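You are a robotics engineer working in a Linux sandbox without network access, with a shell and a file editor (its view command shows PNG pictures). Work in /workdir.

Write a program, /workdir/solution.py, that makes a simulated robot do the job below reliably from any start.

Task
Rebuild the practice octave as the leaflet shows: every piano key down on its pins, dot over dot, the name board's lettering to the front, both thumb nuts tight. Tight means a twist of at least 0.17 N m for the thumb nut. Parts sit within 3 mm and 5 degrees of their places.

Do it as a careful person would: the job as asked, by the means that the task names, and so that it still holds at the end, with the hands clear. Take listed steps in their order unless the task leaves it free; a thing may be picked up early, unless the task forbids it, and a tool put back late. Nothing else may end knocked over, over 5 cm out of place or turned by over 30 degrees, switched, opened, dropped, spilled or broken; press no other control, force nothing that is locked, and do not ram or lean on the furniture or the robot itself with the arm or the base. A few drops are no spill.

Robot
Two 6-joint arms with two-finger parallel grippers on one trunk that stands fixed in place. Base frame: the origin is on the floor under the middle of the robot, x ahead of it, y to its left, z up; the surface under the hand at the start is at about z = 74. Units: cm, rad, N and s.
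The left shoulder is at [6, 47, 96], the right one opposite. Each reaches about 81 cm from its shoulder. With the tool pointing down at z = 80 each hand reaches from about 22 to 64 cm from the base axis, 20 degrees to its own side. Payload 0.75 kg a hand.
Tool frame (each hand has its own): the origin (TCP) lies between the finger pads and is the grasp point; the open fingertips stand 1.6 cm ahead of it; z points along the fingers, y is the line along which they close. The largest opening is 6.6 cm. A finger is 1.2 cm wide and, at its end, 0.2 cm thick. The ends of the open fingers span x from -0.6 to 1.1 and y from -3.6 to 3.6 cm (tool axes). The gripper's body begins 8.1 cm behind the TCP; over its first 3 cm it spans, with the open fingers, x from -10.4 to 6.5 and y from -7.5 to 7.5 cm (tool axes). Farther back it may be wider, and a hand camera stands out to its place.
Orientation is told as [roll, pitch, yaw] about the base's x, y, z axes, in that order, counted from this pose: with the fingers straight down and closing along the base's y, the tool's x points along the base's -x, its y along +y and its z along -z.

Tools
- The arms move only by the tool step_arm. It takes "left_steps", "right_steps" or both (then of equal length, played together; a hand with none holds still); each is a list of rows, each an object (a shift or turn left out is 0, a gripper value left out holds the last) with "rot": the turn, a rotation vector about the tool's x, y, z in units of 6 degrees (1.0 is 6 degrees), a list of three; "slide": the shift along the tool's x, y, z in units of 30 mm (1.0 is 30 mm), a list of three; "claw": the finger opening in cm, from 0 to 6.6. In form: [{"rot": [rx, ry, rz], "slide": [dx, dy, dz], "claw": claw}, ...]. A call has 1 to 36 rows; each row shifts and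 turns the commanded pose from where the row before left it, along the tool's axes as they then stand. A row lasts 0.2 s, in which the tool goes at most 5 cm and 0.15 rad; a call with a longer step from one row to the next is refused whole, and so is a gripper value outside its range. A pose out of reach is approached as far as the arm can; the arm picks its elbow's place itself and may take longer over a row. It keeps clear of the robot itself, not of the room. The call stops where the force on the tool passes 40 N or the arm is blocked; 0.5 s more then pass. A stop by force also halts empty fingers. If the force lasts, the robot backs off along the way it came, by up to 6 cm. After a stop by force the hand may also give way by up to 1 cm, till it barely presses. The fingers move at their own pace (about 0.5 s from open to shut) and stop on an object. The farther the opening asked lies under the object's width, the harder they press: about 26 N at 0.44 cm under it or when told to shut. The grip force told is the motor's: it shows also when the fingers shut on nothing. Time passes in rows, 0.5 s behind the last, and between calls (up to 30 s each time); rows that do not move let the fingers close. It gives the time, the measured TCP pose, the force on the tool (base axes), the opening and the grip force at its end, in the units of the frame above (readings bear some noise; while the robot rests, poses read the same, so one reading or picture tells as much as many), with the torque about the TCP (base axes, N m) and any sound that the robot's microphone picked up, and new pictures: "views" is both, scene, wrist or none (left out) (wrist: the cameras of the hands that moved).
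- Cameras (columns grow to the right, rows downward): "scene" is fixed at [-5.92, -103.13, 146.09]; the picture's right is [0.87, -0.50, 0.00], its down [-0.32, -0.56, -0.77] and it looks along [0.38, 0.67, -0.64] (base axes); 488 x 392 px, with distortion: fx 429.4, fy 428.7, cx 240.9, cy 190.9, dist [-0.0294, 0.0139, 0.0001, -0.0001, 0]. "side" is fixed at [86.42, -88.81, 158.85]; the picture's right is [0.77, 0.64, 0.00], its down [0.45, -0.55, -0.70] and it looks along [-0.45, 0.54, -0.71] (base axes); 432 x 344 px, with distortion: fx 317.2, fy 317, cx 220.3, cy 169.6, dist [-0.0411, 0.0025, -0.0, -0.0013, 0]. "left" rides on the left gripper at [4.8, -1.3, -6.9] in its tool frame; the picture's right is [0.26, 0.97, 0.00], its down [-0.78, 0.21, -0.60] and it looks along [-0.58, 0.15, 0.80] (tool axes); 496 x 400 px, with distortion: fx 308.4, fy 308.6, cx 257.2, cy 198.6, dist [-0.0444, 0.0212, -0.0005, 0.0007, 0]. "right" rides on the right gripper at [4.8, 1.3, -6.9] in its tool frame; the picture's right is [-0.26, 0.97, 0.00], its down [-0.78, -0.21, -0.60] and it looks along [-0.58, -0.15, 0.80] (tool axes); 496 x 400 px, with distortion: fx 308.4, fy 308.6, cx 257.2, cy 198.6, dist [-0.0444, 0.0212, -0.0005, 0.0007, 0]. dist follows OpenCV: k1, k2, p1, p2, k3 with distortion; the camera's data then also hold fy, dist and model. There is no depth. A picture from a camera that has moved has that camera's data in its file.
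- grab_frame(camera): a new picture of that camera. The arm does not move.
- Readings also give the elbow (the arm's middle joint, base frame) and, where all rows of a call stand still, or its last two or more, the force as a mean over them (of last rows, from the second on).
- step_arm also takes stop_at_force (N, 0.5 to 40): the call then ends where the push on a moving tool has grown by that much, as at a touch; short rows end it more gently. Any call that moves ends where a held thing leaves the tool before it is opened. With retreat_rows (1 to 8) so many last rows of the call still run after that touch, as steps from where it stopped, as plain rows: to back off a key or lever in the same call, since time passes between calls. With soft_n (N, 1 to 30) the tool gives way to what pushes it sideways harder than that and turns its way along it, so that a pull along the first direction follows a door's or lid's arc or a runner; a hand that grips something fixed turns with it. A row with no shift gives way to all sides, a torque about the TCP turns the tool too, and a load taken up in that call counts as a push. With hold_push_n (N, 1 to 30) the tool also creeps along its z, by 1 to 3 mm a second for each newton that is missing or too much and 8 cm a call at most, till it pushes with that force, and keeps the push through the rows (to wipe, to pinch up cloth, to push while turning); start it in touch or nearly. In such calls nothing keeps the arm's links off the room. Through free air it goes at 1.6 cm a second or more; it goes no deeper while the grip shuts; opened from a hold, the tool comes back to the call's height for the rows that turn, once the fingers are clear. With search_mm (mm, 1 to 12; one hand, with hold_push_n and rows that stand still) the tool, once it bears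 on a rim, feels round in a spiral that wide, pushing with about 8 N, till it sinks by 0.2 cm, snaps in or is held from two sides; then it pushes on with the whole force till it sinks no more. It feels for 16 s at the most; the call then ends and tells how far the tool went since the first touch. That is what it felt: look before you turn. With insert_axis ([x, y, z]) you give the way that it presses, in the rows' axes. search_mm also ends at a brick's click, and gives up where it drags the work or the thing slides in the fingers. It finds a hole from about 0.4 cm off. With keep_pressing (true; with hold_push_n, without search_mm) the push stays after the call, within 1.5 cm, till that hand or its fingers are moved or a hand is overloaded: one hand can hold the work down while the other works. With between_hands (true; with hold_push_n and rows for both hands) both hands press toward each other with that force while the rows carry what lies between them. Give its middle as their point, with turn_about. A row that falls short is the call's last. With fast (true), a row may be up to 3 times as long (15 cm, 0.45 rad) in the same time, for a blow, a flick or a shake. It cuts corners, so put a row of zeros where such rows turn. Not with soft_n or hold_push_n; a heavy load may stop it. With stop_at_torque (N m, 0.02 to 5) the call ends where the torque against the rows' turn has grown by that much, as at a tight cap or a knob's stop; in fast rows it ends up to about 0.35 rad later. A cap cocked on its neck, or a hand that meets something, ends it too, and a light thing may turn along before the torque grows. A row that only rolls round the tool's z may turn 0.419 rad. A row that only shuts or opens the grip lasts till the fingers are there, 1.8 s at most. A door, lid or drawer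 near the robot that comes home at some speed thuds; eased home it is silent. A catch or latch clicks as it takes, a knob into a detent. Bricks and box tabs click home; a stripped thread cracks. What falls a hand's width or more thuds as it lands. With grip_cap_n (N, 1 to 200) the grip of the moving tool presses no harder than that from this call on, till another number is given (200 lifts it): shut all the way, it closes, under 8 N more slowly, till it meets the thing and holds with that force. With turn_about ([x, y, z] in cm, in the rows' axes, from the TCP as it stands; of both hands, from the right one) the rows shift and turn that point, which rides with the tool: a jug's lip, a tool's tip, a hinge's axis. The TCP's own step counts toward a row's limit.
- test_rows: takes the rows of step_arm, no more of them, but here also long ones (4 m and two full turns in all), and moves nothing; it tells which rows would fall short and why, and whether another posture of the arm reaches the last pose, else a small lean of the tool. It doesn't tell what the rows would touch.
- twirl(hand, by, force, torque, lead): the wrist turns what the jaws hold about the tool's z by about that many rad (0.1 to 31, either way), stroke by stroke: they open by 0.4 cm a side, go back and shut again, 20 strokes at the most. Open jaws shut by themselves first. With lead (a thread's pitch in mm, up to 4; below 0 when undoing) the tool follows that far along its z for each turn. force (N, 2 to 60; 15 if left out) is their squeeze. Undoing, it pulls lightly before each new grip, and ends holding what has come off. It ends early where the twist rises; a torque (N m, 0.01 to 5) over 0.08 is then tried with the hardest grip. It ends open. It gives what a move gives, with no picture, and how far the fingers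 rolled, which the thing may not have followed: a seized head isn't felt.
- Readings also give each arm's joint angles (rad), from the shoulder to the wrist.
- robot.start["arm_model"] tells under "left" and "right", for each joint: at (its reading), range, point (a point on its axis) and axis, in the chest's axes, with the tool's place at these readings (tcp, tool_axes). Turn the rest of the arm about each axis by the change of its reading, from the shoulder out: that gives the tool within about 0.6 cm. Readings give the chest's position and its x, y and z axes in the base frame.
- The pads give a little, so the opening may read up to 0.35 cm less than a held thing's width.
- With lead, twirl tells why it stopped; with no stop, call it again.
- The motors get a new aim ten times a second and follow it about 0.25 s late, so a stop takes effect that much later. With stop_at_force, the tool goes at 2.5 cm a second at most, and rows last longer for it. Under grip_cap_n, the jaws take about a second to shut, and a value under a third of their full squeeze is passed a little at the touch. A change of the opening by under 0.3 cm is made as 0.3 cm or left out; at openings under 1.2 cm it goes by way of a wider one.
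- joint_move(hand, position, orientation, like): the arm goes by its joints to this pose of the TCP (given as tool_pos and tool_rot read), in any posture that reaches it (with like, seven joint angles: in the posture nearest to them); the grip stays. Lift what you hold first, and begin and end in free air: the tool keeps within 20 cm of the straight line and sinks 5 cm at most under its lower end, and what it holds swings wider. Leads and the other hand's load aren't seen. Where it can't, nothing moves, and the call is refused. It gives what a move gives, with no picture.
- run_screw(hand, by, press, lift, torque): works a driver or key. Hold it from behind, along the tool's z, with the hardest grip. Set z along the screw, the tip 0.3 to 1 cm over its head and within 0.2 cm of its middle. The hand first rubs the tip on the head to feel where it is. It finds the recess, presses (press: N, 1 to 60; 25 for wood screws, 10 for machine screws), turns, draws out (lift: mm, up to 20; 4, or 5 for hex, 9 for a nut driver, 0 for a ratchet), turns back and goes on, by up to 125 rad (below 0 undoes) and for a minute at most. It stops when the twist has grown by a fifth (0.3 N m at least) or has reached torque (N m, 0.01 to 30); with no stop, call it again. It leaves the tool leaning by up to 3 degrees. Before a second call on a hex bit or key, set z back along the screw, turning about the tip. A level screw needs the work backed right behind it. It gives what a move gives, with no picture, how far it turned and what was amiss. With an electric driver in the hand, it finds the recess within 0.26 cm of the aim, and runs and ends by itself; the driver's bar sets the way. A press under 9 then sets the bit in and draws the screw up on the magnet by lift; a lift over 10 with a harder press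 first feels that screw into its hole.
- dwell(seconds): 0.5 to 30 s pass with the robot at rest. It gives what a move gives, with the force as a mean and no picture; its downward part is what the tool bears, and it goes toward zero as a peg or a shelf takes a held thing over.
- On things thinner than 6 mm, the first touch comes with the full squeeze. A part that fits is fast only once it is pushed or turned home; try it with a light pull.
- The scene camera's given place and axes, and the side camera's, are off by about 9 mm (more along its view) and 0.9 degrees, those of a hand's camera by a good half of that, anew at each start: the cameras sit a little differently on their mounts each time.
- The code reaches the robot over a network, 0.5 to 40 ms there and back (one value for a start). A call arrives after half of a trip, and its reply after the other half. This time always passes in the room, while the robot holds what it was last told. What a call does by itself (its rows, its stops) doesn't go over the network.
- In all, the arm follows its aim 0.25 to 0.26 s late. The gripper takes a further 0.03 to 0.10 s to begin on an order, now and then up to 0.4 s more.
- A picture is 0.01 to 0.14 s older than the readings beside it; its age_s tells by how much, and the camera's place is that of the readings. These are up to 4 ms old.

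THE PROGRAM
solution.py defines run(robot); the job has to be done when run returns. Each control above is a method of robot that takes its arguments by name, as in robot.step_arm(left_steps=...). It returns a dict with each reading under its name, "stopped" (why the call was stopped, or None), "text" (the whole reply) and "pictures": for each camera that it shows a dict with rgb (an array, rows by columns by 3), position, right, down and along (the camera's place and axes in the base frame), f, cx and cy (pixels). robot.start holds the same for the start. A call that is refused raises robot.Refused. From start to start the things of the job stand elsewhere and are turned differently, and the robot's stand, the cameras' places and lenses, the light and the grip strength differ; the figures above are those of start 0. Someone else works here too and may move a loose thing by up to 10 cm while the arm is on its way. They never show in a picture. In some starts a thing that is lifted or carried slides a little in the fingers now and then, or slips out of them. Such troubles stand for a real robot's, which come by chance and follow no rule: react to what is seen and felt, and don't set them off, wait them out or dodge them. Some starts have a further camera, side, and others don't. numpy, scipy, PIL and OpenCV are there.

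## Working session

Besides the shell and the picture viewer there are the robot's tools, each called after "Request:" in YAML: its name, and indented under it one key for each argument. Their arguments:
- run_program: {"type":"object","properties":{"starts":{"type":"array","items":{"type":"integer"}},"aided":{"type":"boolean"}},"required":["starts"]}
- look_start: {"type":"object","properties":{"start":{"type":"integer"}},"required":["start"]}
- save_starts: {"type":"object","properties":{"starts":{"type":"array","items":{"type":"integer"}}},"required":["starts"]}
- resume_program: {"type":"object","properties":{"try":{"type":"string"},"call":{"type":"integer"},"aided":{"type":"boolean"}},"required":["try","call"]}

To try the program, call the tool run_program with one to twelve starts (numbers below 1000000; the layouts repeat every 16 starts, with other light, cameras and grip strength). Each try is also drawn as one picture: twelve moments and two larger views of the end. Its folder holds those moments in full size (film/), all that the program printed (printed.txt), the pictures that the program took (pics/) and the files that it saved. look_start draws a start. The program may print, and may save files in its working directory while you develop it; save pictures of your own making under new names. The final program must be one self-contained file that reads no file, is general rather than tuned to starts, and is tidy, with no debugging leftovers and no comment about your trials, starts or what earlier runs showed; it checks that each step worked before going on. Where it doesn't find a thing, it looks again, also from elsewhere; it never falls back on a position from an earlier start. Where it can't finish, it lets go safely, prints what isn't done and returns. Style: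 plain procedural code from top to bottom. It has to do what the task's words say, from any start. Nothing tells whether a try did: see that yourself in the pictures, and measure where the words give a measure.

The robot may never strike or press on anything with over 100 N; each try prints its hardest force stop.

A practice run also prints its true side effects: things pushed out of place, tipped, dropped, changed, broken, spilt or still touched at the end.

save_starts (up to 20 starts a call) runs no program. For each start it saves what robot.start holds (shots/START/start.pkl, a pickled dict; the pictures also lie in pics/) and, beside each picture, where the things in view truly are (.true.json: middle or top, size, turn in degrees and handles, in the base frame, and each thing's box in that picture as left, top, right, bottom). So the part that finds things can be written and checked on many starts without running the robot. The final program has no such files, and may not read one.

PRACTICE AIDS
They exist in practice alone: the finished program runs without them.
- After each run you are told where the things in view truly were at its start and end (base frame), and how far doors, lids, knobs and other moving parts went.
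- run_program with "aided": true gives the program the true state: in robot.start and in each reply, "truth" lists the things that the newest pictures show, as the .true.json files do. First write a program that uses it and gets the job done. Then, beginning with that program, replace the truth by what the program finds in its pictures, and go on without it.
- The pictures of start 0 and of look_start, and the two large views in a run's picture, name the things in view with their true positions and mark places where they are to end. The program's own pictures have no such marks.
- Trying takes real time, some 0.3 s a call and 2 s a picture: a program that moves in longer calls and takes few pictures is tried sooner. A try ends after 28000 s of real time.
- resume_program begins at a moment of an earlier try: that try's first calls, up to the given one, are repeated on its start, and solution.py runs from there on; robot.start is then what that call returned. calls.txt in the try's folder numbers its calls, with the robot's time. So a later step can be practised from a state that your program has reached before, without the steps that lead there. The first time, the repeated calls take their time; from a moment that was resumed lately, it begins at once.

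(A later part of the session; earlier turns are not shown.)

```bash
cd /workdir; cat src/j_hold.py
```

```text
# ---------------------------------------------------------------- taking, carrying and setting down

TIP = 1.63  # of the fingers, ahead of the TCP
IN_HAND = np.array([0.25, 0.04, 0.15, 0.006, 0.025, 0.006])
BAR_IN_HAND = np.array([0.02, 0.04, 0.04, 0.006, 0.006, 0.006])  # the hand's camera sees little but its long edges
IN_THE_AIR = np.array([0.4, 0.5, 0.5, 0.03, 0.02, 0.02])
NUT_IN_HAND = np.array([0.12, 0.12, 0.15, 0.003, 0.003, 0.001])
NUT_LEAN = 0.66  # as far as a hand can lean either way over the table


def make_hold(part, side, along, yaw, pitch, roll):
    """tool is the tool's pose in the part's frame; at yaw 0 the hand's camera is on the side of the part's front.

    The hand comes from the part's top, turned by so many quarters about its length as side tells.
    The open fingers need a span to pass the part. Once it is lifted, the pads turn it square: laid is the hold after that.
    """
    centre, breadth, top = section(part, along)
    width, height = (top, breadth) if side % 2 else (breadth, top)
    lowest = 0.3 + (width / 2 + 0.45) * abs(np.sin(roll))
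    level = max(height - part.depth - 1.5 * abs(roll), lowest) + 0.4 * abs(np.sin(pitch))
    upper, lower = width / 2 * np.cos(roll) + (height - level) * abs(np.sin(roll)), width / 2 / np.cos(roll)
    middle = pose(centre, turn(X * side * np.pi / 2) @ turn(Z * yaw))
    tool, laid = (middle @ hand_pose((0, 0, level - height / 2), 0, pitch, angle)
                  @ pose((-0.3 * (part.kind != "nut"), np.sign(angle) * (upper - lower) / 2, -TIP)) for angle in (roll, 0))
    suits = along in part.grips and not (side or roll or (part.kind in KEYS and yaw))
    suits = suits and abs(pitch) <= (0 if part.kind == "nut" else 0.45)
    return Record(tool=tool, side=side, middle=middle, width=width, depth=height - level, pitch=pitch, roll=roll, suits=suits,
                  span=upper + lower, laid=Record(tool=laid, span=width),
                  cost=0.15 * abs(along - part.grips[0]) + 2 * abs(pitch) + 8 * abs(roll))


@functools.lru_cache
def holds(part, side=0):
    """The ways to hold a part, the best first; some suit its fitting too."""
    yaws = np.arange(12) * np.pi / 6 if part.kind == "nut" else (0, np.pi)
    pitches = (0, -0.1, 0.15, -0.2, 0.3, -0.3, -0.45, 0.45, -0.6, -0.75, -0.9)
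    rolls = (0,) if part.kind == "nut" else (0, *np.outer((0.15, 0.3, 0.45, 0.6, 0.7, 0.8, 0.9), (1, -1)).ravel())
    found = (make_hold(part, side, *way) for way in itertools.product(part.grips + part.spare_grips, yaws, pitches, rolls))
    return sorted((hold for hold in found if hold.depth > 0.35 + hold.width / 2 * abs(np.sin(hold.roll))), key=lambda hold: hold.cost)


def has_room(bench, arm, part, a, hold, play_room, rise, spare=0.15):
    """Whether the hand can come down on the part in the pose a and go up again; fitted keys give way to a finger."""
    tool = a @ hold.tool
    if spare_reach(arm, [tool, shifted(tool, Z * rise)]).min() < spare:
        return False
    points = apply(tool, hand_points(hold.span + play_room))
    body = points[-len(BODY_POINTS):]
    if body[:, 2].min() < TABLE + 1.2 or points[:, 2].min() < TABLE + 0.1:
        return False
    soft = [key for key in bench.parts if key.kind in KEYS and key.base and part.kind == "strip"]
    return (clearance(bench, points, [part, *soft]) > 0.1 and clearance(bench, body, [part]) > 0.9
            and clearance(bench, points - tool[:3, 2] * 2.5, [part]) > 0.1)


def strain(arm, tools):
    """The cost of poses for which the arm is nearly stretched out, since it is unsteady there."""
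    spare = spare_reach(arm, tools)
    return 0.9 * np.maximum(2.2 - spare, 0) + 4 * np.maximum(0.8 - spare, 0)


def fitting_ways(bench, part, spare=0.15):
    """The arms and holds with which the part can be put in its place; place is on the frame."""
    places = [part.place @ flat_pose(0, 0, 0, yaw) for yaw in (0, np.pi)[:1 + (part.kind in ("strip", "rail"))]]
    lowest = Z * (part.drop + 0.5 * (part.kind == "strip"))
    for hold, arm, place in itertools.product([hold for hold in holds(part) if hold.suits], bench.arms, places):
        a = shifted(bench.frame.pose @ place, lowest)
        if has_room(bench, arm, part, a, hold, 0.4, part.entry, spare):
            cost = hold.cost + abs(hold.pitch) + 2 * strain(arm, a @ hold.tool)[0]
            yield Record(arm=arm, hold=hold, cost=cost, place=place, relay=None)


def free_spots(bench, part, passing, breadth):
    """Poses where the part could be set down, and what each costs: on the table or, in passing, on the shelf."""
    outlines = [footprint(thing.form, thing.last_seen, 4.0) if thing.pose is None else footprint(thing.form, thing.pose)
                for thing in bench.things if thing is not part and not (thing.pose is None and thing.last_seen is None)]
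    room = cv2.distanceTransform(uncovered(bench, outlines), cv2.DIST_L2, 5) * CELL
    yaws = np.arange(12) * np.pi / 6
    spots = np.array([flat_pose(x, y, TABLE, yaw) for x in range(24, 57, 3) for y in range(-75, 58, 3) for yaw in yaws])
    spine = spots[:, None, :2, 3] + spots[:, None, :2, 0] * np.linspace(part.form.low[0], part.form.high[0], 11)[:, None]
    free = room[cells_at(spine)].min(1).clip(0, 8) - breadth / 2
    shelf = [flat_pose(SHELF_EDGE - 5 - abs(np.cos(yaw)) * part.form.high[0], 0, SHELF, yaw) for yaw in yaws[[2, 3, 4, 8, 9, 10]]]
    shelf = [a for a in shelf if clearance(bench, apply(a, part_points(part)), [part, bench.platform]) > 2 and passing]
    shelf_cost = 0.3 if part.kind in KEYS else 4.0
    return np.reshape([*spots[free > 1.3], *shelf], (-1, 4, 4)), np.r_[0.1 + 1.8 / free[free > 1.3] ** 2, [shelf_cost] * len(shelf)]


def relay_plan(bench, part, picks, passing):
    """The cheapest way to set the part down so that it can be taken anew for its fitting."""
    fits = sorted(fitting_ways(bench, part), key=lambda way: way.cost)[:10]
    spots, costs = free_spots(bench, part, passing, part.width)
    if not len(spots):
        return None
    distances = [np.linalg.norm(spots[:, :2, 3] - a[:2, 3], axis=1) for a in (part.pose, bench.frame.pose @ part.place)]
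    costs = costs + 0.005 * sum(distances) + 0.05 * (1 - spots[:, :2, 0] @ part.pose[:2, 0])
    reached = {way: spare_reach(way.arm, shifted(spots @ way.hold.laid.tool, Z * 3)) > 1.5 for way in picks + fits}
    options = [(pick.cost + fit.cost + costs[n], n, pick, fit) for pick in picks for fit in fits
               for n in np.flatnonzero(reached[pick] & reached[fit])]
    tested = {}
    for cost, n, pick, fit in sorted(options, key=lambda option: option[0]):
        for way in (pick, fit):
            if (way, n) not in tested:
                tested[way, n] = has_room(bench, way.arm, part, spots[n], way.hold.laid, 1.2, 3)
        if tested[pick, n] and tested[fit, n]:
            return Record(arm=pick.arm, hold=pick.hold, cost=cost + 1.0, place=None, relay=spots[n])
    return None


def picking_ways(bench, part, side, play_room):
    """Some arms and holds with which the part can be taken by that side."""
    picks, ways = [], holds(part, side)
    for arm in bench.arms:
        costs = strain(arm, part.pose @ np.array([hold.tool for hold in ways])) + [hold.cost for hold in ways]
        for cost, hold in sorted(zip(costs, ways), key=lambda item: item[0]):
            if (cost < 20 and sum(pick.arm is arm and pick.hold.pitch == hold.pitch for pick in picks) < 2
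                    and has_room(bench, arm, part, part.pose, hold, play_room, 1, -0.5 if part.kind == "cheek" else 0.15)):
                picks.append(Record(arm=arm, hold=hold, cost=cost, place=None, relay=None))
    return picks


def turning_hold(nut, lie, lean, yaw):
    """A hold across the disc of a fallen nut. The hand leans toward the nut's top, and will lean back to set it down."""
    middle = pose(Z * (0.96 if lie < 1.5 else 0.7), turn(X * (lie * np.pi / 2 - lean)) @ turn(Z * yaw))
    return Record(tool=middle @ pose(matrix=DOWN) @ pose((-0.3, 0, 0.4 - TIP)), side=max(lie - (lean + NUT_LEAN) / (np.pi / 2), 0),
                  middle=middle, width=nut.width, span=nut.width, depth=1.5, pitch=lean, roll=0, cost=0)


def turning_plan(bench, nut):
    """The arm and hold with which a fallen nut can be turned farthest toward upright."""
    level, lie = nut_lie(nut.pose)
    spins, plans = np.arange(12 if lie > 1.85 else 1) * np.pi / 6, []
    for arm, spin, lean, yaw in itertools.product(bench.arms, spins, (NUT_LEAN, 0.55, 0.4, 0.2, 0, -0.3), (np.pi / 2, -np.pi / 2)):
        a, hold = level @ flat_pose(0, 0, 0, spin), turning_hold(nut, lie, lean, yaw)
        if has_room(bench, arm, nut, a, hold, 0.9, 1):
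            cost = 5 * hold.side + abs(lean) + 3 * np.exp(-spare_reach(arm, a @ hold.tool)[0] / 4)
            plans.append(Record(arm=arm, hold=hold, cost=cost, place=None, relay=None, pose=a))
    plan = min(plans, key=lambda plan: plan.cost, default=None)
    nut.pose = plan.pose if plan else nut.pose
    return plan


def make_plan(bench, part, relay_only=False):
    """The cheapest arm and hold to take the part with, and where to bring it: to its place or first to a relay."""
    if part.kind == "nut" and part.pose[2, 2] < 0.95:
        return turning_plan(bench, part)
    fits = sorted(fitting_ways(bench, part), key=lambda way: way.cost)
    if not fits:
        raise Setback(f"the hands cannot get at the place of the {part.name}")
    for side, play_room in itertools.product(sides_up(part), (0.9, 0.45)):
        plans = [Record(**{**vars(fit), "cost": fit.cost + strain(fit.arm, part.pose @ fit.hold.tool)[0]}) for fit in fits[:40]
                 if not (side or relay_only) and has_room(bench, fit.arm, part, part.pose, fit.hold, play_room, 1)]
        if not any(plan.cost < 1.3 for plan in plans):
            picks = picking_ways(bench, part, side, play_room)
            plans += picks if side else filter(None, [relay_plan(bench, part, picks, not relay_only)])
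        if plans:
            return min(plans, key=lambda plan: plan.cost)
    return None


def sight(bench, arm, part):
    """Makes sure that a loose part and those round it lie where they are thought to."""
    spreads = {thing: freedom(thing, 0.15, 0.01) for thing in near(bench, part, 12) if thing in loose_parts(bench)}
    spreads[part] = freedom(part, 0.4, 0.03)
    before = {thing: thing.pose for thing in spreads}
    matches = look(bench, arm, spreads, CAMERA_SPREAD * (0.4 if part.kind in BARS else 1))
    note("sight", part.name, arm.side, matches[part].overall, matches[part].share, matches[part].count, gap(before[part], part.pose), bench.shot.slack)
    for thing in reversed(spreads):
        if absent(matches[thing]) or (thing is part and not matches[part].good):
            thing.pose = before[thing]
            if not thing.unmoved:
                lose(thing)
                raise Setback(f"the {thing.name} is not where it was")


def sight_offered(bench, arm, part, shots):
    """Measures where the other hand truly holds the part out, from a new shot and the earlier ones."""
    giver, probe = part.holder, Record(**{**vars(part), "holder": None})
    others = [thing for thing in bench.things if thing is not part]
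    shots.append(snap(bench, arm))
    match = refine(shots, [probe, *others], {probe: IN_THE_AIR}, WIDE[1:], slack=None)[probe]
    note("offered", match.overall, match.share, match.count, gap(part.pose, probe.pose))
    if match.overall < 0.18:
        raise Setback(f"the {part.name} is not where the other hand should hold it")
    giver.trim = probe.pose @ inverse(part.pose) @ giver.trim
    read_arms(bench, bench.reply)


def close_on(bench, arm, part, hold, opening):
    """Goes down on the part from just above it and shuts the fingers."""
    tool = part.pose @ hold.tool
    arrive(bench, arm, tool, 0.16, pace=0.3)
    set_fingers(bench, arm, 0)
    note("gripped", arm.opening, gap(tool, arm.pose))
    if not hold.width - 0.45 < arm.opening < hold.width + 0.3 + abs(hold.roll):
        set_fingers(bench, arm, opening)
        if not part.holder:
            lose(part)
        raise Setback(f"the grip missed the {part.name}")


def grasp(bench, arm, part, hold, opening):
    """Goes down on the part from just above it and takes it into the hand."""
    close_on(bench, arm, part, hold, opening)
    grip = inverse(arm.pose) @ part.pose
    arm.held, arm.hold, part.holder, part.grip = part, hold, arm, squared(grip, hold)
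    part.base, part.done, part.askew, part.unmoved, part.match = None, False, False, False, 0.0
    return grip


def take(bench, arm, part, hold):
    """Looks at the part from close by, grips it and lifts it a little."""
    make_way(bench, arm)
    travel(bench, arm, drawn_in(arm, part.pose @ hold.tool @ pose(-Z * 7)), claw=6.6)
    sight(bench, arm, part)
    opening = hold.span + next((extra for extra in (1.6, 1.2) if has_room(bench, arm, part, part.pose, hold, extra + 0.4, 0, -9)), 0.8)
    arrive(bench, arm, drawn_in(arm, part.pose @ hold.tool @ pose(-Z * (hold.depth + 0.9 + 2 * abs(hold.roll))), 0.1), 0.2, claw=opening)
    sight(bench, arm, part)
    grip = grasp(bench, arm, part, hold, opening)
    lift(bench, arm)
    guesses = [squared(grip, hold, share) for share in (0.5, 0.0) if not flat_in_hand(arm)]
    inspect(bench, arm, guesses + [slid(part.grip, 0, pitch) for pitch in (0.13, -0.13, 0.26, -0.26)])


def take_over(bench, arm, part, hold):
    """Takes the part that the other hand holds out, after looking at it from aside and from close by."""
    giver, shots = part.holder, []
    aside = 4 * np.sign(giver.pose[:3, 2] @ (part.pose @ hold.tool)[:3, 1])
    travel(bench, arm, part.pose @ hold.tool @ pose((0, aside, -7)), claw=6.6)
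    sight_offered(bench, arm, part, shots)
    for back, opening in ((6, 6.6), (hold.depth + 1.2, hold.width + 2)):
        arrive(bench, arm, part.pose @ hold.tool @ pose(-Z * back), 0.2, claw=opening)
        sight_offered(bench, arm, part, shots)
    grasp(bench, arm, part, hold, opening)
    giver.held = None
    set_fingers(bench, giver, giver.opening + 1.6)
    back_off(bench, giver)
    inspect(bench, arm)


def back_off(bench, arm):
    move(bench, arm, drawn_in(arm, arm.pose @ pose(-Z * 5)), pace=0.6)


def flat_in_hand(arm):
    """Whether the opening tells that the pads lie flat on the part."""
    return arm.opening < arm.hold.width + 0.05


def lift(bench, arm):
    """Raises what the hand has gripped; what lies under the shelf's edge is first drawn out along its length."""
    part, steps = arm.held, [Z * 1.5, Z * 5]
    under = SHELF_EDGE + 1.2 - footprint(part.form, part.pose)[:, 0, 0].min()
    if under > 0 and part.pose[2, 3] < SHELF - 1:
        along = part.pose[:3, 0] * [1, 1, 0]
        out = under * (along / along[0] if abs(along[0]) > 0.6 else X)
        rise = Z * np.clip(SHELF_UNDERSIDE - 0.8 - top_of(part), 0.1, 0.7)
        steps = [rise, rise + out, Z * 5 + out]
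    move(bench, arm, *(drawn_in(arm, shifted(arm.pose, step), 0.1 + step[2] / 16) for step in steps), pace=0.5)


def slid(grip, along, pitch):
    """The pose of a part in the hand after it has slid and turned between the pads."""
    return pose((along, 0, 1), turn(Y * pitch)) @ pose(-Z) @ grip


def squared(grip, hold, share=1.0):
    """The pose of a part in the hand once the pads have turned its sides flat against them, or by a share of that."""
    across = (grip @ hold.middle)[:3, 1]
    axis = np.cross(across, Y * np.sign(across[1]))
    grip = pose(Z * TIP, turn(share * axis * np.arcsin(norm(axis)) / max(norm(axis), 1e-9))) @ pose(-Z * TIP) @ grip
    return shifted(grip, -Y * share * (grip @ hold.middle)[1, 3])


def best_grip(bench, shot, part, spread, groups, enough):
    """Fits a held part to a shot from one grip after another, group by group, till it matches well enough."""
    tried = []
    for group in groups:
        for part.grip in group:
            part.pose = part.holder.pose @ part.grip
            matches = refine([shot], bench.things, {part: spread}, MEDIUM)
            match = matches[part]
            score = match.overall * (1 if match.good else 0.6) if shot.arm is part.holder else (match.overall + match.share) / 2
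            tried.append((score * (0.8 if tried else 1), part.grip, shot.slack, matches))
        if max(item[0] for item in tried) > enough:
            break
    score, part.grip, shot.slack, matches = max(tried, key=lambda item: item[0])
    trim_by(bench, shot)
    if part.grip is not tried[0][1] or len(tried) > 9: note("GUESSES", len(tried), tried[0][0], score)
    note("inspect" if shot.arm is part.holder else "helper", matches[part].overall, matches[part].share, matches[part].count, matches[bench.frame].overall, matches[bench.frame].count, untwist(inverse(groups[0][0]) @ part.grip), bench.shot.slack)
    return score, matches


def inspect(bench, arm, guesses=()):
    """Measures how the part lies in the hand, starting from how it lay, from these guesses and, if need be, from others."""
    part, shot = arm.held, snap(bench, arm)
    before = squared(part.grip, arm.hold, 0.5 * flat_in_hand(arm))
    spread = NUT_IN_HAND if part.kind == "nut" else BAR_IN_HAND if part.kind in BARS else IN_HAND
    slides = (0,) if part.kind in BARS else (0, 0.8, -0.8, 1.6, -1.6)
    others = [slid(before, along, pitch) for along in slides for pitch in (0, 0.15, -0.15, 0.3, -0.3)][1:]
    part.match, matches = best_grip(bench, shot, part, spread, ([before, *guesses], others), max(0.22, 0.68 * part.match))
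    return matches


def let_go(bench, arm, extra):
    part = arm.held
    arm.held = part.holder = None
    set_fingers(bench, arm, arm.opening + extra)


def set_down(bench, arm, plan=None):
    """Sets what the hand holds down where it can be taken well, or else on the nearest spot that is free."""
    part, side = arm.held, arm.hold.side
    rest = resting(part, side)
    lowest = apply(rest @ inverse(part.grip), hand_points(arm.opening + 1.2))[:, 2].min()
    hold = Record(tool=inverse(rest) @ shifted(rest @ inverse(part.grip), Z * np.clip(0.15 - lowest, 0, 1)), span=arm.opening)
    if not (plan or side):
        plan = relay_plan(bench, part, [Record(arm=arm, hold=Record(laid=hold), cost=0)], True)
    spots, costs = free_spots(bench, part, not side, arm.opening)
    costs += 0.01 * np.linalg.norm(spots[:, :2, 3] - part.pose[:2, 3], axis=1) + 0.1 * (1 - spots[:, :2, 0] @ part.pose[:2, 0])
    spots = [*([plan.relay] if plan else []), *spots[np.argsort(costs)] @ rest]
    spot = next((spot for spot in spots if has_room(bench, arm, part, spot, hold, 1.2, 3, 1.0)), None)
    if spot is None:
        raise Setback(f"there is no room for the {part.name}")
    make_way(bench, arm)
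    travel(bench, arm, shifted(spot, Z * 3) @ inverse(part.grip))
    inspect(bench, arm)
    for height in (1.5, 0.7, 0.0):
        if bearing(bench, arm) < TOUCH:
            move(bench, arm, shifted(spot, Z * height) @ inverse(part.grip), pace=0.2, free=height > 0)
    note("set down", gap(spot, part.pose), bearing(bench, arm))
    let_go(bench, arm, 1.2)
    if side:
        lose(part)
    else:
        part.pose = flat_pose(*part.pose[:2, 3], spot[2, 3], yaw_of(part.pose))
    back_off(bench, arm)


def meeting(giver, taker):
    """A pose in mid-air for the part that one hand holds, and a hold in which the other can take it by the next side."""
    own, options = inverse(giver.held.grip), []
    for side in (1, 3) if giver.hold.side == 2 else (0,):
        for hold in holds(giver.held, side):
            tips, bodies = (apply(hold.tool, point)[0] - apply(own, point)[0] for point in (Z * TIP, -Z * 9.5))
            if hold.roll or abs(hold.pitch) > 0.35 or abs(tips) < 3.5 or bodies * np.sign(tips) < 6.4:
                continue
            up = -own[:3, 2] - hold.tool[:3, 2]
            level = pose(matrix=turn(X * np.arctan2(up[1], up[2]))) @ pose(-(own[:3, 3] + hold.tool[:3, 3]) / 2)
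            poses = np.array([flat_pose(40, 0, 95, yaw) @ level for yaw in np.arange(24) * np.pi / 12])
            tools = ((giver, poses @ own), (taker, poses @ hold.tool), (taker, poses @ hold.tool @ pose(-Z * 7)))
            ease = np.min([np.minimum(spare_reach(arm, a), -20 * arm.sign * a[:, 1, 2]) for arm, a in tools], axis=0)
            options += [(hold.cost - 0.1 * ease[n], poses[n], hold) for n in np.flatnonzero(ease > 4)]
    if not options:
        raise Setback(f"the hands cannot turn the {giver.held.name} over")
    return min(options, key=lambda option: option[0])[1:]


def set_upright(bench, part):
    """Passes a part that lay on its side or its back from hand to hand till it is upright, and sets it down."""
    while part.holder.hold.side and part.kind != "nut":
        giver, taker = part.holder, other_arm(bench, part.holder)
        a, hold = meeting(giver, taker)
        note("meeting", giver.side, yaw_of(a), hold.side, hold.tool[0, 3], hold.pitch)
        make_way(bench, giver)
        travel(bench, giver, a @ inverse(part.grip))
        inspect(bench, giver)
        take_over(bench, taker, part, hold)
    set_down(bench, part.holder)
    if part.kind in BARS:
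        lose(part)


def hook_pose(arm, behind, away):
    """The tool's pose with the fingertips behind a flat part's far face, leaning no more than the reach requires."""
    hooks = [hand_pose(np.r_[behind[:2], TABLE + 0.6] + away * (1.0 + 1.8 * lean), np.arctan2(away[1], away[0]), -lean)
             @ pose((-0.3, 0, -TIP)) for lean in np.arange(0.1, 0.85, 0.1)]
    return max(hooks, key=lambda hook: min(spare_reach(arm, [hook, shifted(hook, Z * 2.5)]).min(), 2))


def draw_near(bench, part):
    """Hooks the open fingers behind a flat part that lies too far off and draws it nearer; tells whether that could be done."""
    arm, middle = nearest_arm(bench, part.pose[:3, 3]), apply(part.pose, (part.form.low + part.form.high) / 2)
    away = turn(Z * yaw_of(part.pose)) @ Y
    away *= np.sign(away @ (middle - arm.shoulder))
    behind = middle + away * part.width / 2
    hook = hook_pose(arm, behind, away)
    hand = apply(hook, hand_points(6.6))
    moving = np.vstack([apply(part.pose, part_points(part)), hand])
    pulls = [way * next((length for length in range(1, 11) if clearance(bench, moving + way * (length + 1.8), [part]) < 0.6), 11)
             for way in (turn(Z * angle) @ -away for angle in (0, 0.2, -0.2, 0.4, -0.4))]
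    pull = min(pulls, key=lambda pull: pull @ away)
    note("draw near", part.name, arm.side, pull, spare_reach(arm, hook), clearance(bench, hand))
    if (top_of(part) > TABLE + 1.9 or norm(pull) < 1.5 or norm((middle - arm.shoulder)[:2]) < 57
            or spare_reach(arm, hook)[0] < -0.3 or clearance(bench, hand, [part]) < 0.2):
        return False
    make_way(bench, arm)
    travel(bench, arm, drawn_in(arm, shifted(hook, Z * 5 - away * 3)), claw=6.6)
    sight(bench, arm, part)
    arrive(bench, arm, shifted(hook, Z * 2.5), 0.3)
    arrive(bench, arm, hook, 0.2, pace=0.3)
    end = hook_pose(arm, behind + pull - away * 0.8, away)
    move(bench, arm, end, pace=0.2, free=False)
    move(bench, arm, drawn_in(arm, shifted(end, away * 0.7), 0.1), drawn_in(arm, shifted(end, Z * 4 + away * 0.7), 1.5), pace=0.4)
    part.pose = shifted(part.pose, pull)
    lose(part)
    return True


def lay_aside(bench, part, plan):
    """Takes a part out of the way; tells whether the plan allowed that."""
    if plan is None or plan.relay is None:
        return False
    take(bench, plan.arm, part, plan.hold)
    set_down(bench, plan.arm, plan)
    return True


def obstacles(bench, part, plan):
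    """The loose parts that keep the hands from a much better hold on this one than the plan has."""
    def with_only(*kept):
        return Record(**{**vars(bench), "things": [thing for thing in bench.things if thing in kept or thing not in others]})

    others = [other for other in loose_parts(bench) if other is not part]
    picks = [pick for side in sides_up(part) if part.kind != "nut" for pick in picking_ways(with_only(), part, side, 0.9)]
    pick = min(picks, key=lambda pick: pick.cost, default=None)
    if pick is None or (plan and plan.cost < pick.cost + 3.5):
        return []
    return [other for other in others if not has_room(with_only(other), pick.arm, part, part.pose, pick.hold, 0.9, 1, -9)]


def make_room(bench, others):
    """Lays one of these loose parts elsewhere; tells whether that could be done."""
    return any(lay_aside(bench, other, make_plan(bench, other, True)) for other in dict.fromkeys(others) if other in loose_parts(bench))


def in_the_way(bench, shift):
    """The loose parts that the frame would come too near if it were shifted."""
    outline = footprint(bench.frame.form, shifted(bench.frame.pose, shift), 1.2)
    return [part for part in loose_parts(bench) if cv2.intersectConvexConvex(outline, footprint(part.form, part.pose))[0] > 0]


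def within_reach(bench, shift, spare):
    """Whether the hands could get at all open places, with so much reach to spare, if the frame were shifted about so."""
    before = bench.frame.pose
    for error in (-0.4, 0.4) if shift.any() else (0,):
        place_frame(bench, shifted(before, shift + X * error))
        reached = all(next(fitting_ways(bench, part, spare), None) for part in reversed(bench.parts) if not part.base)
        place_frame(bench, before)
        if not reached:
            return False
    return True


def frame_shift(bench):
    """The least shift of the frame with which the hands can get at its places well; it stays near where it stood."""
    back = (bench.home - bench.frame.pose)[:3, 3] * [1, 1, 0]
    shifts = [back + (x, y, 0) for x in np.arange(-3.5, 3.6, 0.5) for y in np.arange(-3, 3.1) if np.hypot(x, y) < 3.7]
    shifts = sorted((shift for shift in shifts if norm(shift) > 0.8), key=lambda shift: norm(shift) + len(in_the_way(bench, shift)))
    for spare in (2.2, 1.5, 0.9, 0.5):
        if within_reach(bench, np.zeros(3), max(spare - 0.8, 0.3)):
            break
        for shift in shifts:
            if within_reach(bench, shift, spare):
                return shift
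    return np.zeros(3)


def clear_way(bench, shift):
    """Lays the parts elsewhere that the frame would run into."""
    before = bench.frame.pose
    for part in in_the_way(bench, shift):
        place_frame(bench, shifted(before, shift))
        plan = make_plan(bench, part, True)
        place_frame(bench, before)
        lay_aside(bench, part, plan)


def shift_frame(bench, shift):
    """Takes the frame by the rail in its middle and draws it along the table."""
    handle = make_part("frame", "handle", bar_solids(18.6, 0.9, KEY_BED - BOARD, "board"))
    handle.pose = bench.frame.pose @ flat_pose(BALANCE_X, 0, BOARD, np.pi / 2)
    ways = ((arm, hold) for hold in holds(handle) for arm in bench.arms if not hold.roll
            and has_room(bench, arm, handle, handle.pose, hold, 1.5, 3, 1.5)
            and spare_reach(arm, shifted(handle.pose, shift) @ hold.tool)[0] > 1.5)
    arm, hold = next(ways, (None, None))
    note("frame shift", shift, arm and arm.side, arm and hold.pitch)
    if arm is None:
        raise Setback("the hands cannot get at the frame")
    make_way(bench, arm)
    travel(bench, arm, drawn_in(arm, handle.pose @ hold.tool @ pose(-Z * 4)), claw=2.4)
    check_frame(bench, look(bench, arm, {})[bench.frame])
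    arrive(bench, arm, handle.pose @ hold.tool @ pose(-Z * 1.5), 0.2)
    close_on(bench, arm, handle, hold, 2.4)
    gripped = arm.pose
    move(bench, arm, shifted(gripped, shift), pace=0.1, free=False)
    short = (shift - (arm.pose - gripped)[:3, 3]) * [1, 1, 0]
    if 0.2 < norm(short) < 1.5:
        move(bench, arm, shifted(gripped, shift + short), pace=0.1, free=False)
    note("dragged", short, gap(gripped, arm.pose), bench.reply[arm.side + "_contact_force"])
    place_frame(bench, shifted(bench.frame.pose, (arm.pose - gripped)[:3, 3] * [1, 1, 0]))
    move(bench, arm, arm.pose, free=False)
    set_fingers(bench, arm, 2.4)
    back_off(bench, arm)
    seek_frame(bench)
```

```bash
cd /workdir; cat src/k_fit.py; cat src/i_start.py
```

```text
# ---------------------------------------------------------------- fitting the parts

LENGTHWISE = np.array([0.5, 0.03, 0.1, 0.004, 0.02, 0.006])
ON_PINS = np.array([0.1, 0.1, 0.5, 0.02, 0.04, 0.01])
ON_STUD = np.array([0.03, 0.03, 0.4, 0.01, 0.01, 1e-3])
PROBES = ((0, 0), (0, 0), (0.12, 0), (-0.12, 0), (0, 0.12), (0, -0.12), (0.25, 0), (-0.25, 0))  # along and across a part
THREAD_PITCH, THREAD_START = 0.1, 0.63
STROKE, TIGHT = 2.3, 0.29  # rad each way; N m as read, the wrist's friction included


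def sidestep(bench, arm, part):
    """A shift that keeps the part off its neighbours till it is down by its pins; the strip's end then shows against the keys."""
    y = part.place[1, 3]
    shifts = {"cheek": (-0.8, 0.05 * y, 0), "strip": (-0.8, 3.5 * arm.sign, 0), "white": (0, -0.04 * y, 0), "wide": (0, -0.04 * y, 0)}
    return bench.frame.pose[:3, :3] @ shifts.get(part.kind, (0, 0, 0))


def call_helper(bench, arm, part):
    """Brings the free hand's camera to where it sees an end of the long part that the arm holds over its place."""
    helper = other_arm(bench, arm)
    point = apply(bench.frame.pose, part.place[:3, 3] + (0, helper.sign * 8, part.entry + 2 * (part.kind == "strip")))
    a = viewpoint(bench, helper, point, -helper.sign * 0.5, distance=20, slant=0.7)
    if a is None:
        return None
    travel(bench, helper, a, claw=6.6)
    return helper


def measure(bench, arm, helper=None):
    """Measures the held part against the frame, and makes sure that neither has shifted much."""
    part, hold = arm.held, arm.hold
    check_frame(bench, inspect(bench, arm)[bench.frame])
    if helper:
        others = [part.grip @ pose(X * along) for along in (1, -1, 2, -2) if gap(bench.frame.pose @ part.place, part.pose)[2] > part.entry - 0.5]
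        best_grip(bench, snap(bench, helper), part, LENGTHWISE, ([part.grip], others), 0.25)
    slip = untwist(part.grip @ hold.tool)
    if norm(slip[3:]) > 0.2 or norm(slip[:3]) > 2:
        note("slip", slip)
        raise Setback(f"the {part.name} has slid in the hand")


def lower(bench, arm, seat):
    """Lowers the held part toward the pose seat while it bears on nothing; a key's head swings clear of its neighbour's."""
    part = arm.held
    pin = pose(apply(seat, (BALANCE_X - part.place[0, 3], part.tail, 0)))
    swung = pin @ flat_pose(0, 0, 0, part.swing) @ inverse(pin) @ seat
    for height in (*[part.entry - 1] * (part.entry - 1 > part.drop), part.drop, part.drop - 0.2):
        if bearing(bench, arm) < TOUCH and gap(seat, part.pose)[2] > part.drop + part.leeway / 2:
            move(bench, arm, shifted(swung, Z * height) @ inverse(part.grip), pace=0.12, free=False)
            note("down", gap(seat, part.pose), bench.reply[arm.side + "_contact_force"])
    if part.swing:
        move(bench, arm, shifted(seat, Z * gap(seat, part.pose)[2]) @ inverse(part.grip), free=False)
        note("swung", gap(seat, part.pose), bench.reply[arm.side + "_contact_force"])


def work_in(bench, arm, seat):
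    """Lowers the name board on a zigzag: one end finds its slot while the other rests on its post, and then that one."""
    part = arm.held
    for top, bottom, along in ((part.entry, 2.1, -0.4), (2.1, 0.9, 0.3), (0.9, 0.5, 0.3), (0.9, 0.5, -0.3)):
        if gap(seat, part.pose)[2] > 1.0:
            zigzag = [seat @ pose((along, 0.3 * (-1) ** n, height)) for n, height in enumerate(np.arange(top, bottom, -0.12))]
            stations = [a @ inverse(part.grip) for a in (*zigzag, seat @ pose((along / 2, 0, bottom)))]
            move(bench, arm, *stations, pace=0.05, free=False)
            note("zigzag", gap(seat, part.pose), bench.reply[arm.side + "_contact_force"])
    if gap(seat, part.pose)[2] < 1.1:
        move(bench, arm, seat @ inverse(part.grip), pace=0.1, free=False)


def over(bench, part, place, height, aside=0):
    """The tool's pose that holds the part so high above a place on the frame."""
    return shifted(bench.frame.pose @ place, Z * height + aside) @ inverse(part.grip)


def come_down(bench, arm, place, helper):
    """Measures the held part high above its place, and brings it down to the tips of its pins, but a little aside."""
    part = arm.held
    aside = sidestep(bench, arm, part)
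    measure(bench, arm, helper)
    if part.clear > part.entry + 1:
        arrive(bench, arm, drawn_in(arm, over(bench, part, place, part.clear, aside)), 0.25)
        if helper:
            measure(bench, arm, helper)
        arrive(bench, arm, drawn_in(arm, over(bench, part, place, part.entry + 0.1, aside), 0.1), 0.25, pace=0.5)
        measure(bench, arm)


def thread(bench, arm, place, aside, helper):
    """Tries to get the held part down on its place; tells whether it went, and else lifts it off again."""
    part = arm.held
    arrive(bench, arm, over(bench, part, place, part.entry, aside), 0.12, pace=0.5)
    measure(bench, arm, helper)
    hover = over(bench, part, place, part.entry, aside)
    if max(np.abs(gap(hover @ part.grip, part.pose)) * [1, 1, 0.4, 12, 12, 12]) > 0.1:
        arrive(bench, arm, hover, 0.1)
    note("hover", gap(bench.frame.pose @ place, part.pose), bearing(bench, arm))
    (work_in if part.kind == "name" else lower)(bench, arm, shifted(bench.frame.pose @ place, aside))
    if part.kind != "strip":  # there the fingers press keys down, which would mislead the cameras
        measure(bench, arm, helper)
    error = gap(bench.frame.pose @ place, part.pose)
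    note("threaded", error, bench.reply[arm.side + "_contact_force"])
    if error[2] < part.drop + part.leeway and norm(error[:2]) < 0.4 and norm(error[3:5]) < 0.04:
        return True
    move(bench, arm, shifted(arm.pose, Z * (part.entry - error[2] + part.form.high[0] * norm(error[3:5]))), pace=0.3)
    measure(bench, arm, helper)
    return False


def fit(bench, arm, place):
    """Threads the part that the arm holds onto its pins or into its slots."""
    part = arm.held
    high = drawn_in(arm, over(bench, part, place, part.clear + 0.4, sidestep(bench, arm, part)))
    travel(bench, arm, high)
    helper = call_helper(bench, arm, part) if part.kind in BARS else None
    come_down(bench, arm, place, helper)
    for probe in PROBES:
        if thread(bench, arm, place, (bench.frame.pose @ place)[:3, :2] @ probe, None if part.kind == "strip" else helper):
            return
        if part.kind == "strip":
            arrive(bench, arm, high, 0.3, pace=0.5)
            come_down(bench, arm, place, helper)
    raise Setback(f"the {part.name} does not go in")


def withdraw(bench, arm):
    move(bench, arm, drawn_in(arm, shifted(arm.pose, Z * 6)), pace=0.5)


def nut_grip(bench, arm, nut, height, angle):
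    """The tool's pose on a nut that stands so far above its seat, with the wrist's last joint at this angle."""
    a = shifted(bench.frame.pose @ nut.place, Z * height) @ holds(nut)[0].tool
    return a @ twist(np.r_[0, 0, 0, Z * (angle - joints_for(arm, a)[0, 5])])


def turn_tight(bench, arm):
    """Turns a nut that has met its seat on in small steps while the pads stay on it; tells whether the twist got large enough."""
    twists = [0]
    while len(twists) < 9 and arm.opening > arm.held.width - 0.4 and arm.joints[5] < 2.85:
        play(bench, arm, rows_to(arm, [arm.aim @ twist(np.r_[0, 0, 0, Z * 0.04])]) + [{}])
        twists.append(bench.reply[arm.side + "_moment"][2])
        note("tight", twists[-1], arm.opening)
        if np.mean(sorted(twists)[-2:]) >= TIGHT:
            return True
    return False


def stroke(bench, arm, nut, height):
    """Turns the nut in the hand as far as the wrist goes and lets it go; tells whether it came tight.

    A nut that may not have taken its thread yet is pressed on the stud, and let go only when it is down on it.
    """
    def off_thread():
        return loose and gap(bench.frame.pose @ nut.place, nut.pose)[2] > THREAD_START + 0.12

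    loose = height > THREAD_START - 0.08
    end = nut_grip(bench, arm, nut, height - (0.4 if loose else THREAD_PITCH * STROKE / np.pi), STROKE)
    ended = move(bench, arm, end, pace=0.5 if height < 0.15 else 1.25, free=False, stop_at_torque=0.12)
    note("turned", arm.joints[5], gap(bench.frame.pose @ nut.place, nut.pose)[:3], bench.reply[arm.side + "_contact_force"], bench.reply[arm.side + "_moment"])
    for deeper in (0.1, 0.3):
        if off_thread():
            move(bench, arm, shifted(end, -Z * deeper), pace=0.12, free=False)
            note("pressed", gap(bench.frame.pose @ nut.place, nut.pose)[:3])
    if off_thread():
        nut.base = None
        raise Setback("the thumb nut does not go down on its stud")
    tight = not ended and height < 0.22 and turn_tight(bench, arm)
    let_go(bench, arm, 1.4)
    return tight


def nut_height(bench, arm, nut, height):
    """With the open fingers round the nut, looks how far it stands above its seat."""
    for angle in (-STROKE, 0, STROKE):
        arrive(bench, arm, nut_grip(bench, arm, nut, height, angle), 0.4, pace=1.25)
        nut.pose = shifted(bench.frame.pose @ nut.place, Z * height)
        matches = look(bench, arm, {nut: ON_STUD})
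        error = gap(bench.frame.pose @ nut.place, nut.pose)
        note("nut", error, matches[nut].overall, matches[nut].share, matches[nut].count, matches[bench.frame].overall, bench.shot.slack)
        check_frame(bench, matches[bench.frame])
        if matches[nut].overall > 0.24 and norm(error[:2]) < 0.25:
            return error[2]
    lose(nut)
    raise Setback("the thumb nut is not on its stud")


def tighten(bench, nut):
    """Runs a nut that is on its stud down stroke by stroke, and turns it tight."""
    arm, height = max(bench.arms, key=lambda arm: spare_reach(arm, nut_grip(bench, arm, nut, 0, 0))[0]), 0.5
    if norm(arm.pose[:3, 3] - nut.pose[:3, 3]) > 3:
        make_way(bench, arm)
        travel(bench, arm, drawn_in(arm, nut_grip(bench, arm, nut, 4, -STROKE)), claw=nut.width + 1.4)
        check_frame(bench, look(bench, arm, {})[bench.frame])
    for _ in range(18):
        height = nut_height(bench, arm, nut, height)
        if height < -0.25:
            nut.pose, nut.base = bench.frame.pose @ nut.place @ turned_over(nut, X * np.pi), None
            raise Setback("the thumb nut sits upside down on its stud")
        arrive(bench, arm, nut_grip(bench, arm, nut, height, -STROKE), 0.1, pace=1.25)
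        set_fingers(bench, arm, 0)
        arm.held, arm.hold, nut.holder, nut.grip = nut, holds(nut)[0], arm, inverse(arm.pose) @ nut.pose
        if stroke(bench, arm, nut, height):
            return withdraw(bench, arm)
    raise Setback("the thumb nut does not get tight")


def ends_off(bench, part):
    """How far the part's two ends lie off their places."""
    ends = np.outer((part.form.low[0], part.form.high[0]), X)
    return apply(inverse(bench.frame.pose @ part.place) @ part.pose, ends) - ends


def standing(bench, part):
    """Looks at a part's place from aslant; gives how far the part stands above it, or None where it is not there."""
    frame = bench.frame
    point = apply(frame.pose, part.place[:3, 3] + Z * 1.5 - X * 7 * (part.kind in KEYS))
    arm = min(bench.arms, key=lambda arm: norm(point - arm.shoulder) + 0.4 * norm(point - arm.pose[:3, 3]))
    for yaw, slant in ((0.0, 0.7), (-0.5, 0.5), (0.5, 0.3)):
        part.pose, part.base = frame.pose @ part.place, frame
        shots = view(bench, arm, point, yaw, distance=19, slant=slant)
        if not shots:
            continue
        check_frame(bench, refine(shots, bench.things, {frame: lying(frame.pose, 0.3, 0.02)}, MEDIUM)[frame])
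        match = refine(shots, bench.things, {part: ON_PINS}, MEDIUM)[part]
        ends = ends_off(bench, part)
        note("checked", match.overall, match.share, match.count, gap(frame.pose @ part.place, part.pose), ends[:, 2], untwist(frame.pose), shots[0].slack)
        if match.overall > 0.24 and np.abs(ends[:, 1]).max() < 0.4 and ends[:, 2].min() > -0.9:
            if part.kind == "name" and lettered_side(shots, bench.things, part) == -1:
                part.pose, part.base = part.pose @ flat_pose(0, 0, 0, np.pi), None
                raise Setback("the name board's lettering faces the back")
            return ends[:, 2].max()
    return None


def secure(bench, part):
    """Makes sure that a part that was put on the frame is all the way down, and a nut tight."""
    if part.kind == "nut":
        tighten(bench, part)
    height = standing(bench, part)
    if height is None:
        lose(part)
        raise Setback(f"the {part.name} is not in its place")
    if height > 0.28:
        part.base, part.askew = part.base if part.kind == "nut" else None, True
        raise Setback(f"the {part.name} is not all the way down")
    part.pose, part.done = bench.frame.pose @ part.place, True


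def bring(bench, part):
    """Takes a loose part one stage on: within reach, upright, to a relay or into its place."""
    if any(other.base and other.kind in ("name", "rail", "nut") and other.pose[2, 3] > part.pose[2, 3] + 1 for other in near(bench, part, 0)):
        raise Setback(f"the {part.name} lies under fitted parts")
    plan = make_plan(bench, part)
    if (plan is None or plan.cost > 8) and make_room(bench, obstacles(bench, part, plan)):
        return
    if plan is None:
        if draw_near(bench, part) or make_room(bench, [other for reach in (1, 3, 6, 10) for other in near(bench, part, reach)]):
            return
        raise Setback(f"the hands cannot get at the {part.name}")
    note("==", part.name, plan.arm.side, plan.cost, plan.hold.pitch, plan.hold.roll, plan.relay is not None)
    try:
        take(bench, plan.arm, part, plan.hold)
    except Setback:
        plan.hold.cost += 0.4  # so that another hold is tried next
        raise
    if plan.relay is not None:
        return set_down(bench, plan.arm, plan)
    if plan.place is None:
        return set_upright(bench, part)
    fit(bench, plan.arm, plan.place)
    part.base = bench.frame
    if part.kind == "nut":
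        stroke(bench, plan.arm, part, THREAD_START)
    else:
        let_go(bench, plan.arm, 0.4)
        withdraw(bench, plan.arm)


# ---------------------------------------------------------------- the job

def advance(bench, part):
    """Does what is next to be done with a part; tells whether it is finished."""
    part.sought = False
    seek_all(bench)
    if part.pose is None:
        raise Setback(f"the {part.name} is not in sight")
    if part.base is None:
        bring(bench, part)
    if part.base:
        secure(bench, part)
    return part.done


def bring_frame_near(bench):
    """Shifts the frame a little if some of its places lie badly for the hands; tells whether it stands well."""
    shift = frame_shift(bench)
    if shift.any():
        clear_way(bench, shift)
        shift_frame(bench, shift)
    return not shift.any()


def free_hands(bench):
    """Lifts the hands off the work, finds the frame again if it is in doubt and lays down what is held."""
    for arm in bench.arms:
        if arm.held and arm.held.base:
            let_go(bench, arm, 1.4)
        if arm.pose[2, 3] < 88:
            withdraw(bench, arm)
    if bench.doubt is not None:
        seek_frame(bench)
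    for arm in bench.arms:
        if arm.held:
            set_down(bench, arm)
    bench.upset = False


def persist(bench, tries, step, *arguments):
    """Repeats a step till it tells that it is finished, and frees the hands after each setback."""
    for _ in range(tries):
        checkpoint(bench)
        try:
            if bench.upset:
                free_hands(bench)
            if step(bench, *arguments):
                return True
        except Setback as setback:
            note("SETBACK", setback)
            print(f"Setback: {setback}.")
            bench.upset = True
    return False


def review(bench):
    """Looks the whole octave over with both hands; what does not look right counts as not done."""
    frame, shots = bench.frame, []
    for arm, (x, yaw) in itertools.product(bench.arms, ((3, 0.0), (15, -0.7))):
        shots += view(bench, arm, apply(frame.pose, (x, 5 * arm.sign, 4)), yaw * arm.sign, distance=22, slant=0.6)
    check_frame(bench, refine(shots, bench.things, {frame: lying(frame.pose, 0.3, 0.02)}, MEDIUM)[frame])
    for part in bench.parts:
        match = refine(shots, bench.things, {part: ON_PINS}, MEDIUM[1:], slack=None)[part]
        note("review", part.name, match.overall, match.count, ends_off(bench, part).ravel())
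        part.done = not absent(match) and ends_off(bench, part)[:, 1:].max() < 0.3
        part.pose = frame.pose @ part.place
    return True


def assemble(bench):
    """Fits the parts that are not done, in the leaflet's order; stops at the first that will not go."""
    return all(part.done or persist(bench, 12, advance, part) for part in bench.parts)


def park(bench):
    for arm in bench.arms:
        make_way(bench, arm)
    return True


def put_down(bench):
    """Lowers what a hand still holds till it rests on whatever is under it, and lets it go."""
    for arm in bench.arms:
        if arm.held:
            drop = apply(arm.held.pose, part_points(arm.held))[:, 2].min() - TABLE
            move(bench, arm, shifted(arm.pose, -Z * drop), pace=0.15, free=False, stop_at_force=10)
            let_go(bench, arm, 1.2)
            withdraw(bench, arm)
    return True


def run(robot):
    bench = set_up(robot)
    if persist(bench, 3, survey):
        persist(bench, 2, complete_survey)
        persist(bench, 3, bring_frame_near)
        if assemble(bench) and persist(bench, 2, review):
            assemble(bench)
    if not persist(bench, 3, park):
        bench.upset = False
        persist(bench, 1, put_down)
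    left = [part.name for part in bench.parts if not part.done]
    print(f"Not done: {', '.join(left)}." if left else "The octave is rebuilt and both thumb nuts are tight.")


# ---------------------------------------------------------------- getting to know the bench

FIRST_VIEWS = {  # x, y, z, yaw and pitch of the tool
    "right": ((28, -60, 100, 0.26, 0.25), (48, -60, 99, 0.26, 0.15), (50, -42, 99, 0.26, 0.1), (28, -42, 100, 0.26, 0.25),
              (26, -26, 100, 0.26, 0.25), (46, -24, 98, 0.26, 0.05), (27, -9, 100, 0.26, 0.25)),
    "left": ((28, 37, 100, -0.26, 0.25), (49, 34, 99, -0.26, 0.15), (46, 14, 98, -0.26, 0.05), (28, 21, 100, -0.26, 0.25),
             (27, 5, 100, -0.26, 0.25)),
}


def set_up(robot):
    bench = Record(robot=robot, arms=[make_arm(robot.start, side) for side in ("right", "left")], parts=make_parts(),
                   frame=make_part("frame", "fixed", frame_solids()), platform=make_platform(),
                   backdrop=np.full((len(MAP_XS), len(MAP_YS)), 99.0), doubt=None, least_match=0.15, upset=False)
    bench.things = [bench.frame, bench.platform, *bench.parts]
    read_arms(bench, robot.start)
    return bench


def sweep(bench, arm):
    """Shots of the arm's half of the table, each time from a little elsewhere."""
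    make_way(bench, arm)
    shots, aside = [], (0, 5, -5)[arm.sweeps % 3]
    arm.sweeps += 1
    for x, y, z, yaw, pitch in FIRST_VIEWS[arm.side]:
        travel(bench, arm, drawn_in(arm, hand_pose((x, y + aside, z), yaw - aside / 20, pitch)), claw=6.6)
        shots.append(snap(bench, arm))
    return shots


def calibrate(bench):
    """Looks over the table with both hands, finds the frame and learns the errors of the joints and cameras."""
    shots, seen = [], []
    for arm in bench.arms:
        own = sweep(bench, arm)
        arm.mount = twist(np.median([mount_in(shot) for shot in own], axis=0))
        arm.table_hue = commonest_hue(own)
        if bench.frame.pose is None:
            find_frame(bench, arm, own[-3:])
        middle, close = apply(bench.frame.pose, (12, 0, BOARD)), []
        for turned, slant in ((0, 0.5), (-1.0, 0.3), (1.2, 0.2)):
            close += view(bench, arm, middle, heading(arm, middle) + turned, distance=24 + 3 * arm.sweeps, slant=slant)
        seen.append(find_frame(bench, arm, close + own[-1:]))
        shots += own + close
    join_arms(bench, seen)
    refine(shots, [bench.frame, bench.platform], {bench.frame: lying(bench.frame.pose, 10, 0.3)}, MEDIUM, bench.arms)
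    return shots


def loose_parts(bench):
    return [part for part in bench.parts if part.pose is not None and part.base is None and part.holder is None]


def freedom(part, shift, angle):
    """The spread of a loose part's pose: one that rests on a level top can only slide and turn."""
    return np.repeat([shift, angle], 3) * [1, 0.3, 0.3, 1, 0.5, 0.5] if part.askew else lying(part.pose, shift, angle)


def survey(bench):
    """Finds the frame and the parts."""
    shots = calibrate(bench)
    locate(bench, shots)
    spreads = {thing: lying(thing.pose, 1, 0.1) for thing in [bench.frame, *loose_parts(bench)]}
    refine(shots, bench.things, spreads, FINE, bench.arms)
    map_table(bench, shots)
    bench.home = bench.frame.pose
    return True


def complete_survey(bench):
    """Seeks what the first look round missed; of parts that are alike, the leftmost is then meant for the leftmost place."""
    seek_all(bench)
    for kind in ("black", "cheek", "nut"):
        alike = [part for part in loose_parts(bench) if part.kind == kind]
        for part, a in zip(alike, sorted((part.pose for part in alike), key=lambda a: -a[1, 3])):
            part.pose = a
    return True


def place_frame(bench, a):
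    bench.frame.pose = a
    for part in bench.parts:
        if part.base:
            part.pose = a @ part.place


def check_frame(bench, match):
    if match.count > 200 and match.overall < bench.least_match:
        bench.doubt = match.overall
        raise Setback("the frame does not look as it should")


def seek_frame(bench):
    """Finds the frame anew, with what is on it, near where it was."""
    frame, before = bench.frame, bench.frame.pose
    middle = apply(before, (12, 0, BOARD))
    solids = frame.solids + [Record(points=apply(part.place, item.points), paint=item.paint, traced=False)
                             for part in bench.parts if part.base for item in part.solids]
    pattern, area = stencil(shape(solids), pose(Z * TABLE)), patch_round(before, 15)
    arms = sorted((arm for arm in bench.arms if not arm.held), key=lambda arm: norm(middle - arm.shoulder))
    for arm, distance in itertools.product(arms, (28, 38)):
        shots = [shot for turned in (0, -0.8, 0.8) for shot in view(bench, arm, middle, heading(arm, middle) + turned, distance=distance)]
        tried = []
        for score, a in [(0, before), *search(shots, [pattern], area, yaw_of(before) + np.arange(-0.6, 0.61, 0.04), 1)[0]]:
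            place_frame(bench, a)
            match = refine([Record(**vars(shot)) for shot in shots], bench.things, {frame: lying(a, 1, 0.05)}, WIDE)[frame]
            tried.append((min(match.overall, 1.3 * match.share), frame.pose))
        score, a = max(tried, key=lambda item: item[0])
        note("frame sought", [s for s, a in tried], gap(before, a))
        place_frame(bench, a if score > 0.25 else before)
        if score > 0.25:
            unmoved = bench.doubt and norm(gap(before, a) * [1, 1, 1, 20, 20, 20]) < 0.4
            bench.least_match, bench.doubt = 0.7 * bench.doubt if unmoved else 0.15, None
            return take_stock(bench, shots)
    raise Setback("the frame is not in sight")


def views_round(bench, a, length):
    """Shots of the place where a thing of this half length was in the pose a, and of what lies round it."""
    shots, middle = [], np.r_[a[:2, 3], 2 + (SHELF if over_shelf(a) else TABLE)]
    arm = nearest_arm(bench, middle)
    for ahead, aside in ((0, 0), (-1, 0), (0, 1), (1, 0), (0, -1)):
        shift = turn(Z * yaw_of(a)) @ (ahead * max(length, 7), aside * 8, 0)
        yaw = np.arctan2(shift[1], shift[0]) if ahead else heading(arm, middle)
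        shots += view(bench, arm, middle + shift, yaw, distance=25, slant=0.45)
    return shots


def absent(match):
    return match.count > 70 and match.overall < 0.14


def take_stock(bench, shots):
    """Fits the shots to what is known, and forgets the loose parts that are no longer where they were."""
    spreads = {part: freedom(part, 0.3, 0.02) for part in loose_parts(bench)}
    matches = refine(shots, bench.things, {bench.frame: lying(bench.frame.pose, 0.1, 0.005), **spreads}, MEDIUM)
    for part in spreads:
        if absent(matches[part]):
            note("absent", part.name, matches[part].overall, matches[part].share, matches[part].count)
            lose(part)


def seek(bench, part):
    """Looks for a part round where it was last seen, then over the whole table, and then round what looked like it there."""
    before = part.last_seen
    for close in (True, False, True):
        if close and part.last_seen is None:
            continue
        area = patch_round(part.last_seen, 18) if close else patch(*WORKTOP)
        shots = views_round(bench, part.last_seen, part.form.high[0]) if close else sum((sweep(bench, arm) for arm in bench.arms), [])
        take_stock(bench, shots)
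        score, a = best_pose(bench, shots, part, area)
        note("sought", part.name, close, score, a is not None and untwist(a))
        if close and score > LIKELY:
            adopt(bench, shots, part, a)
        if part.pose is not None:
            break
        part.last_seen = a if score > 0.6 * LIKELY else part.last_seen
    part.sought = True
    part.unmoved = before is not None and part.pose is not None and np.abs(apply(part.pose - before, part_points(part))).max() < 0.5


def seek_all(bench):
    """Seeks the parts that have gone missing, since the hands could run into them."""
    for part in bench.parts:
        if part.pose is None and not part.sought:
            seek(bench, part)
```

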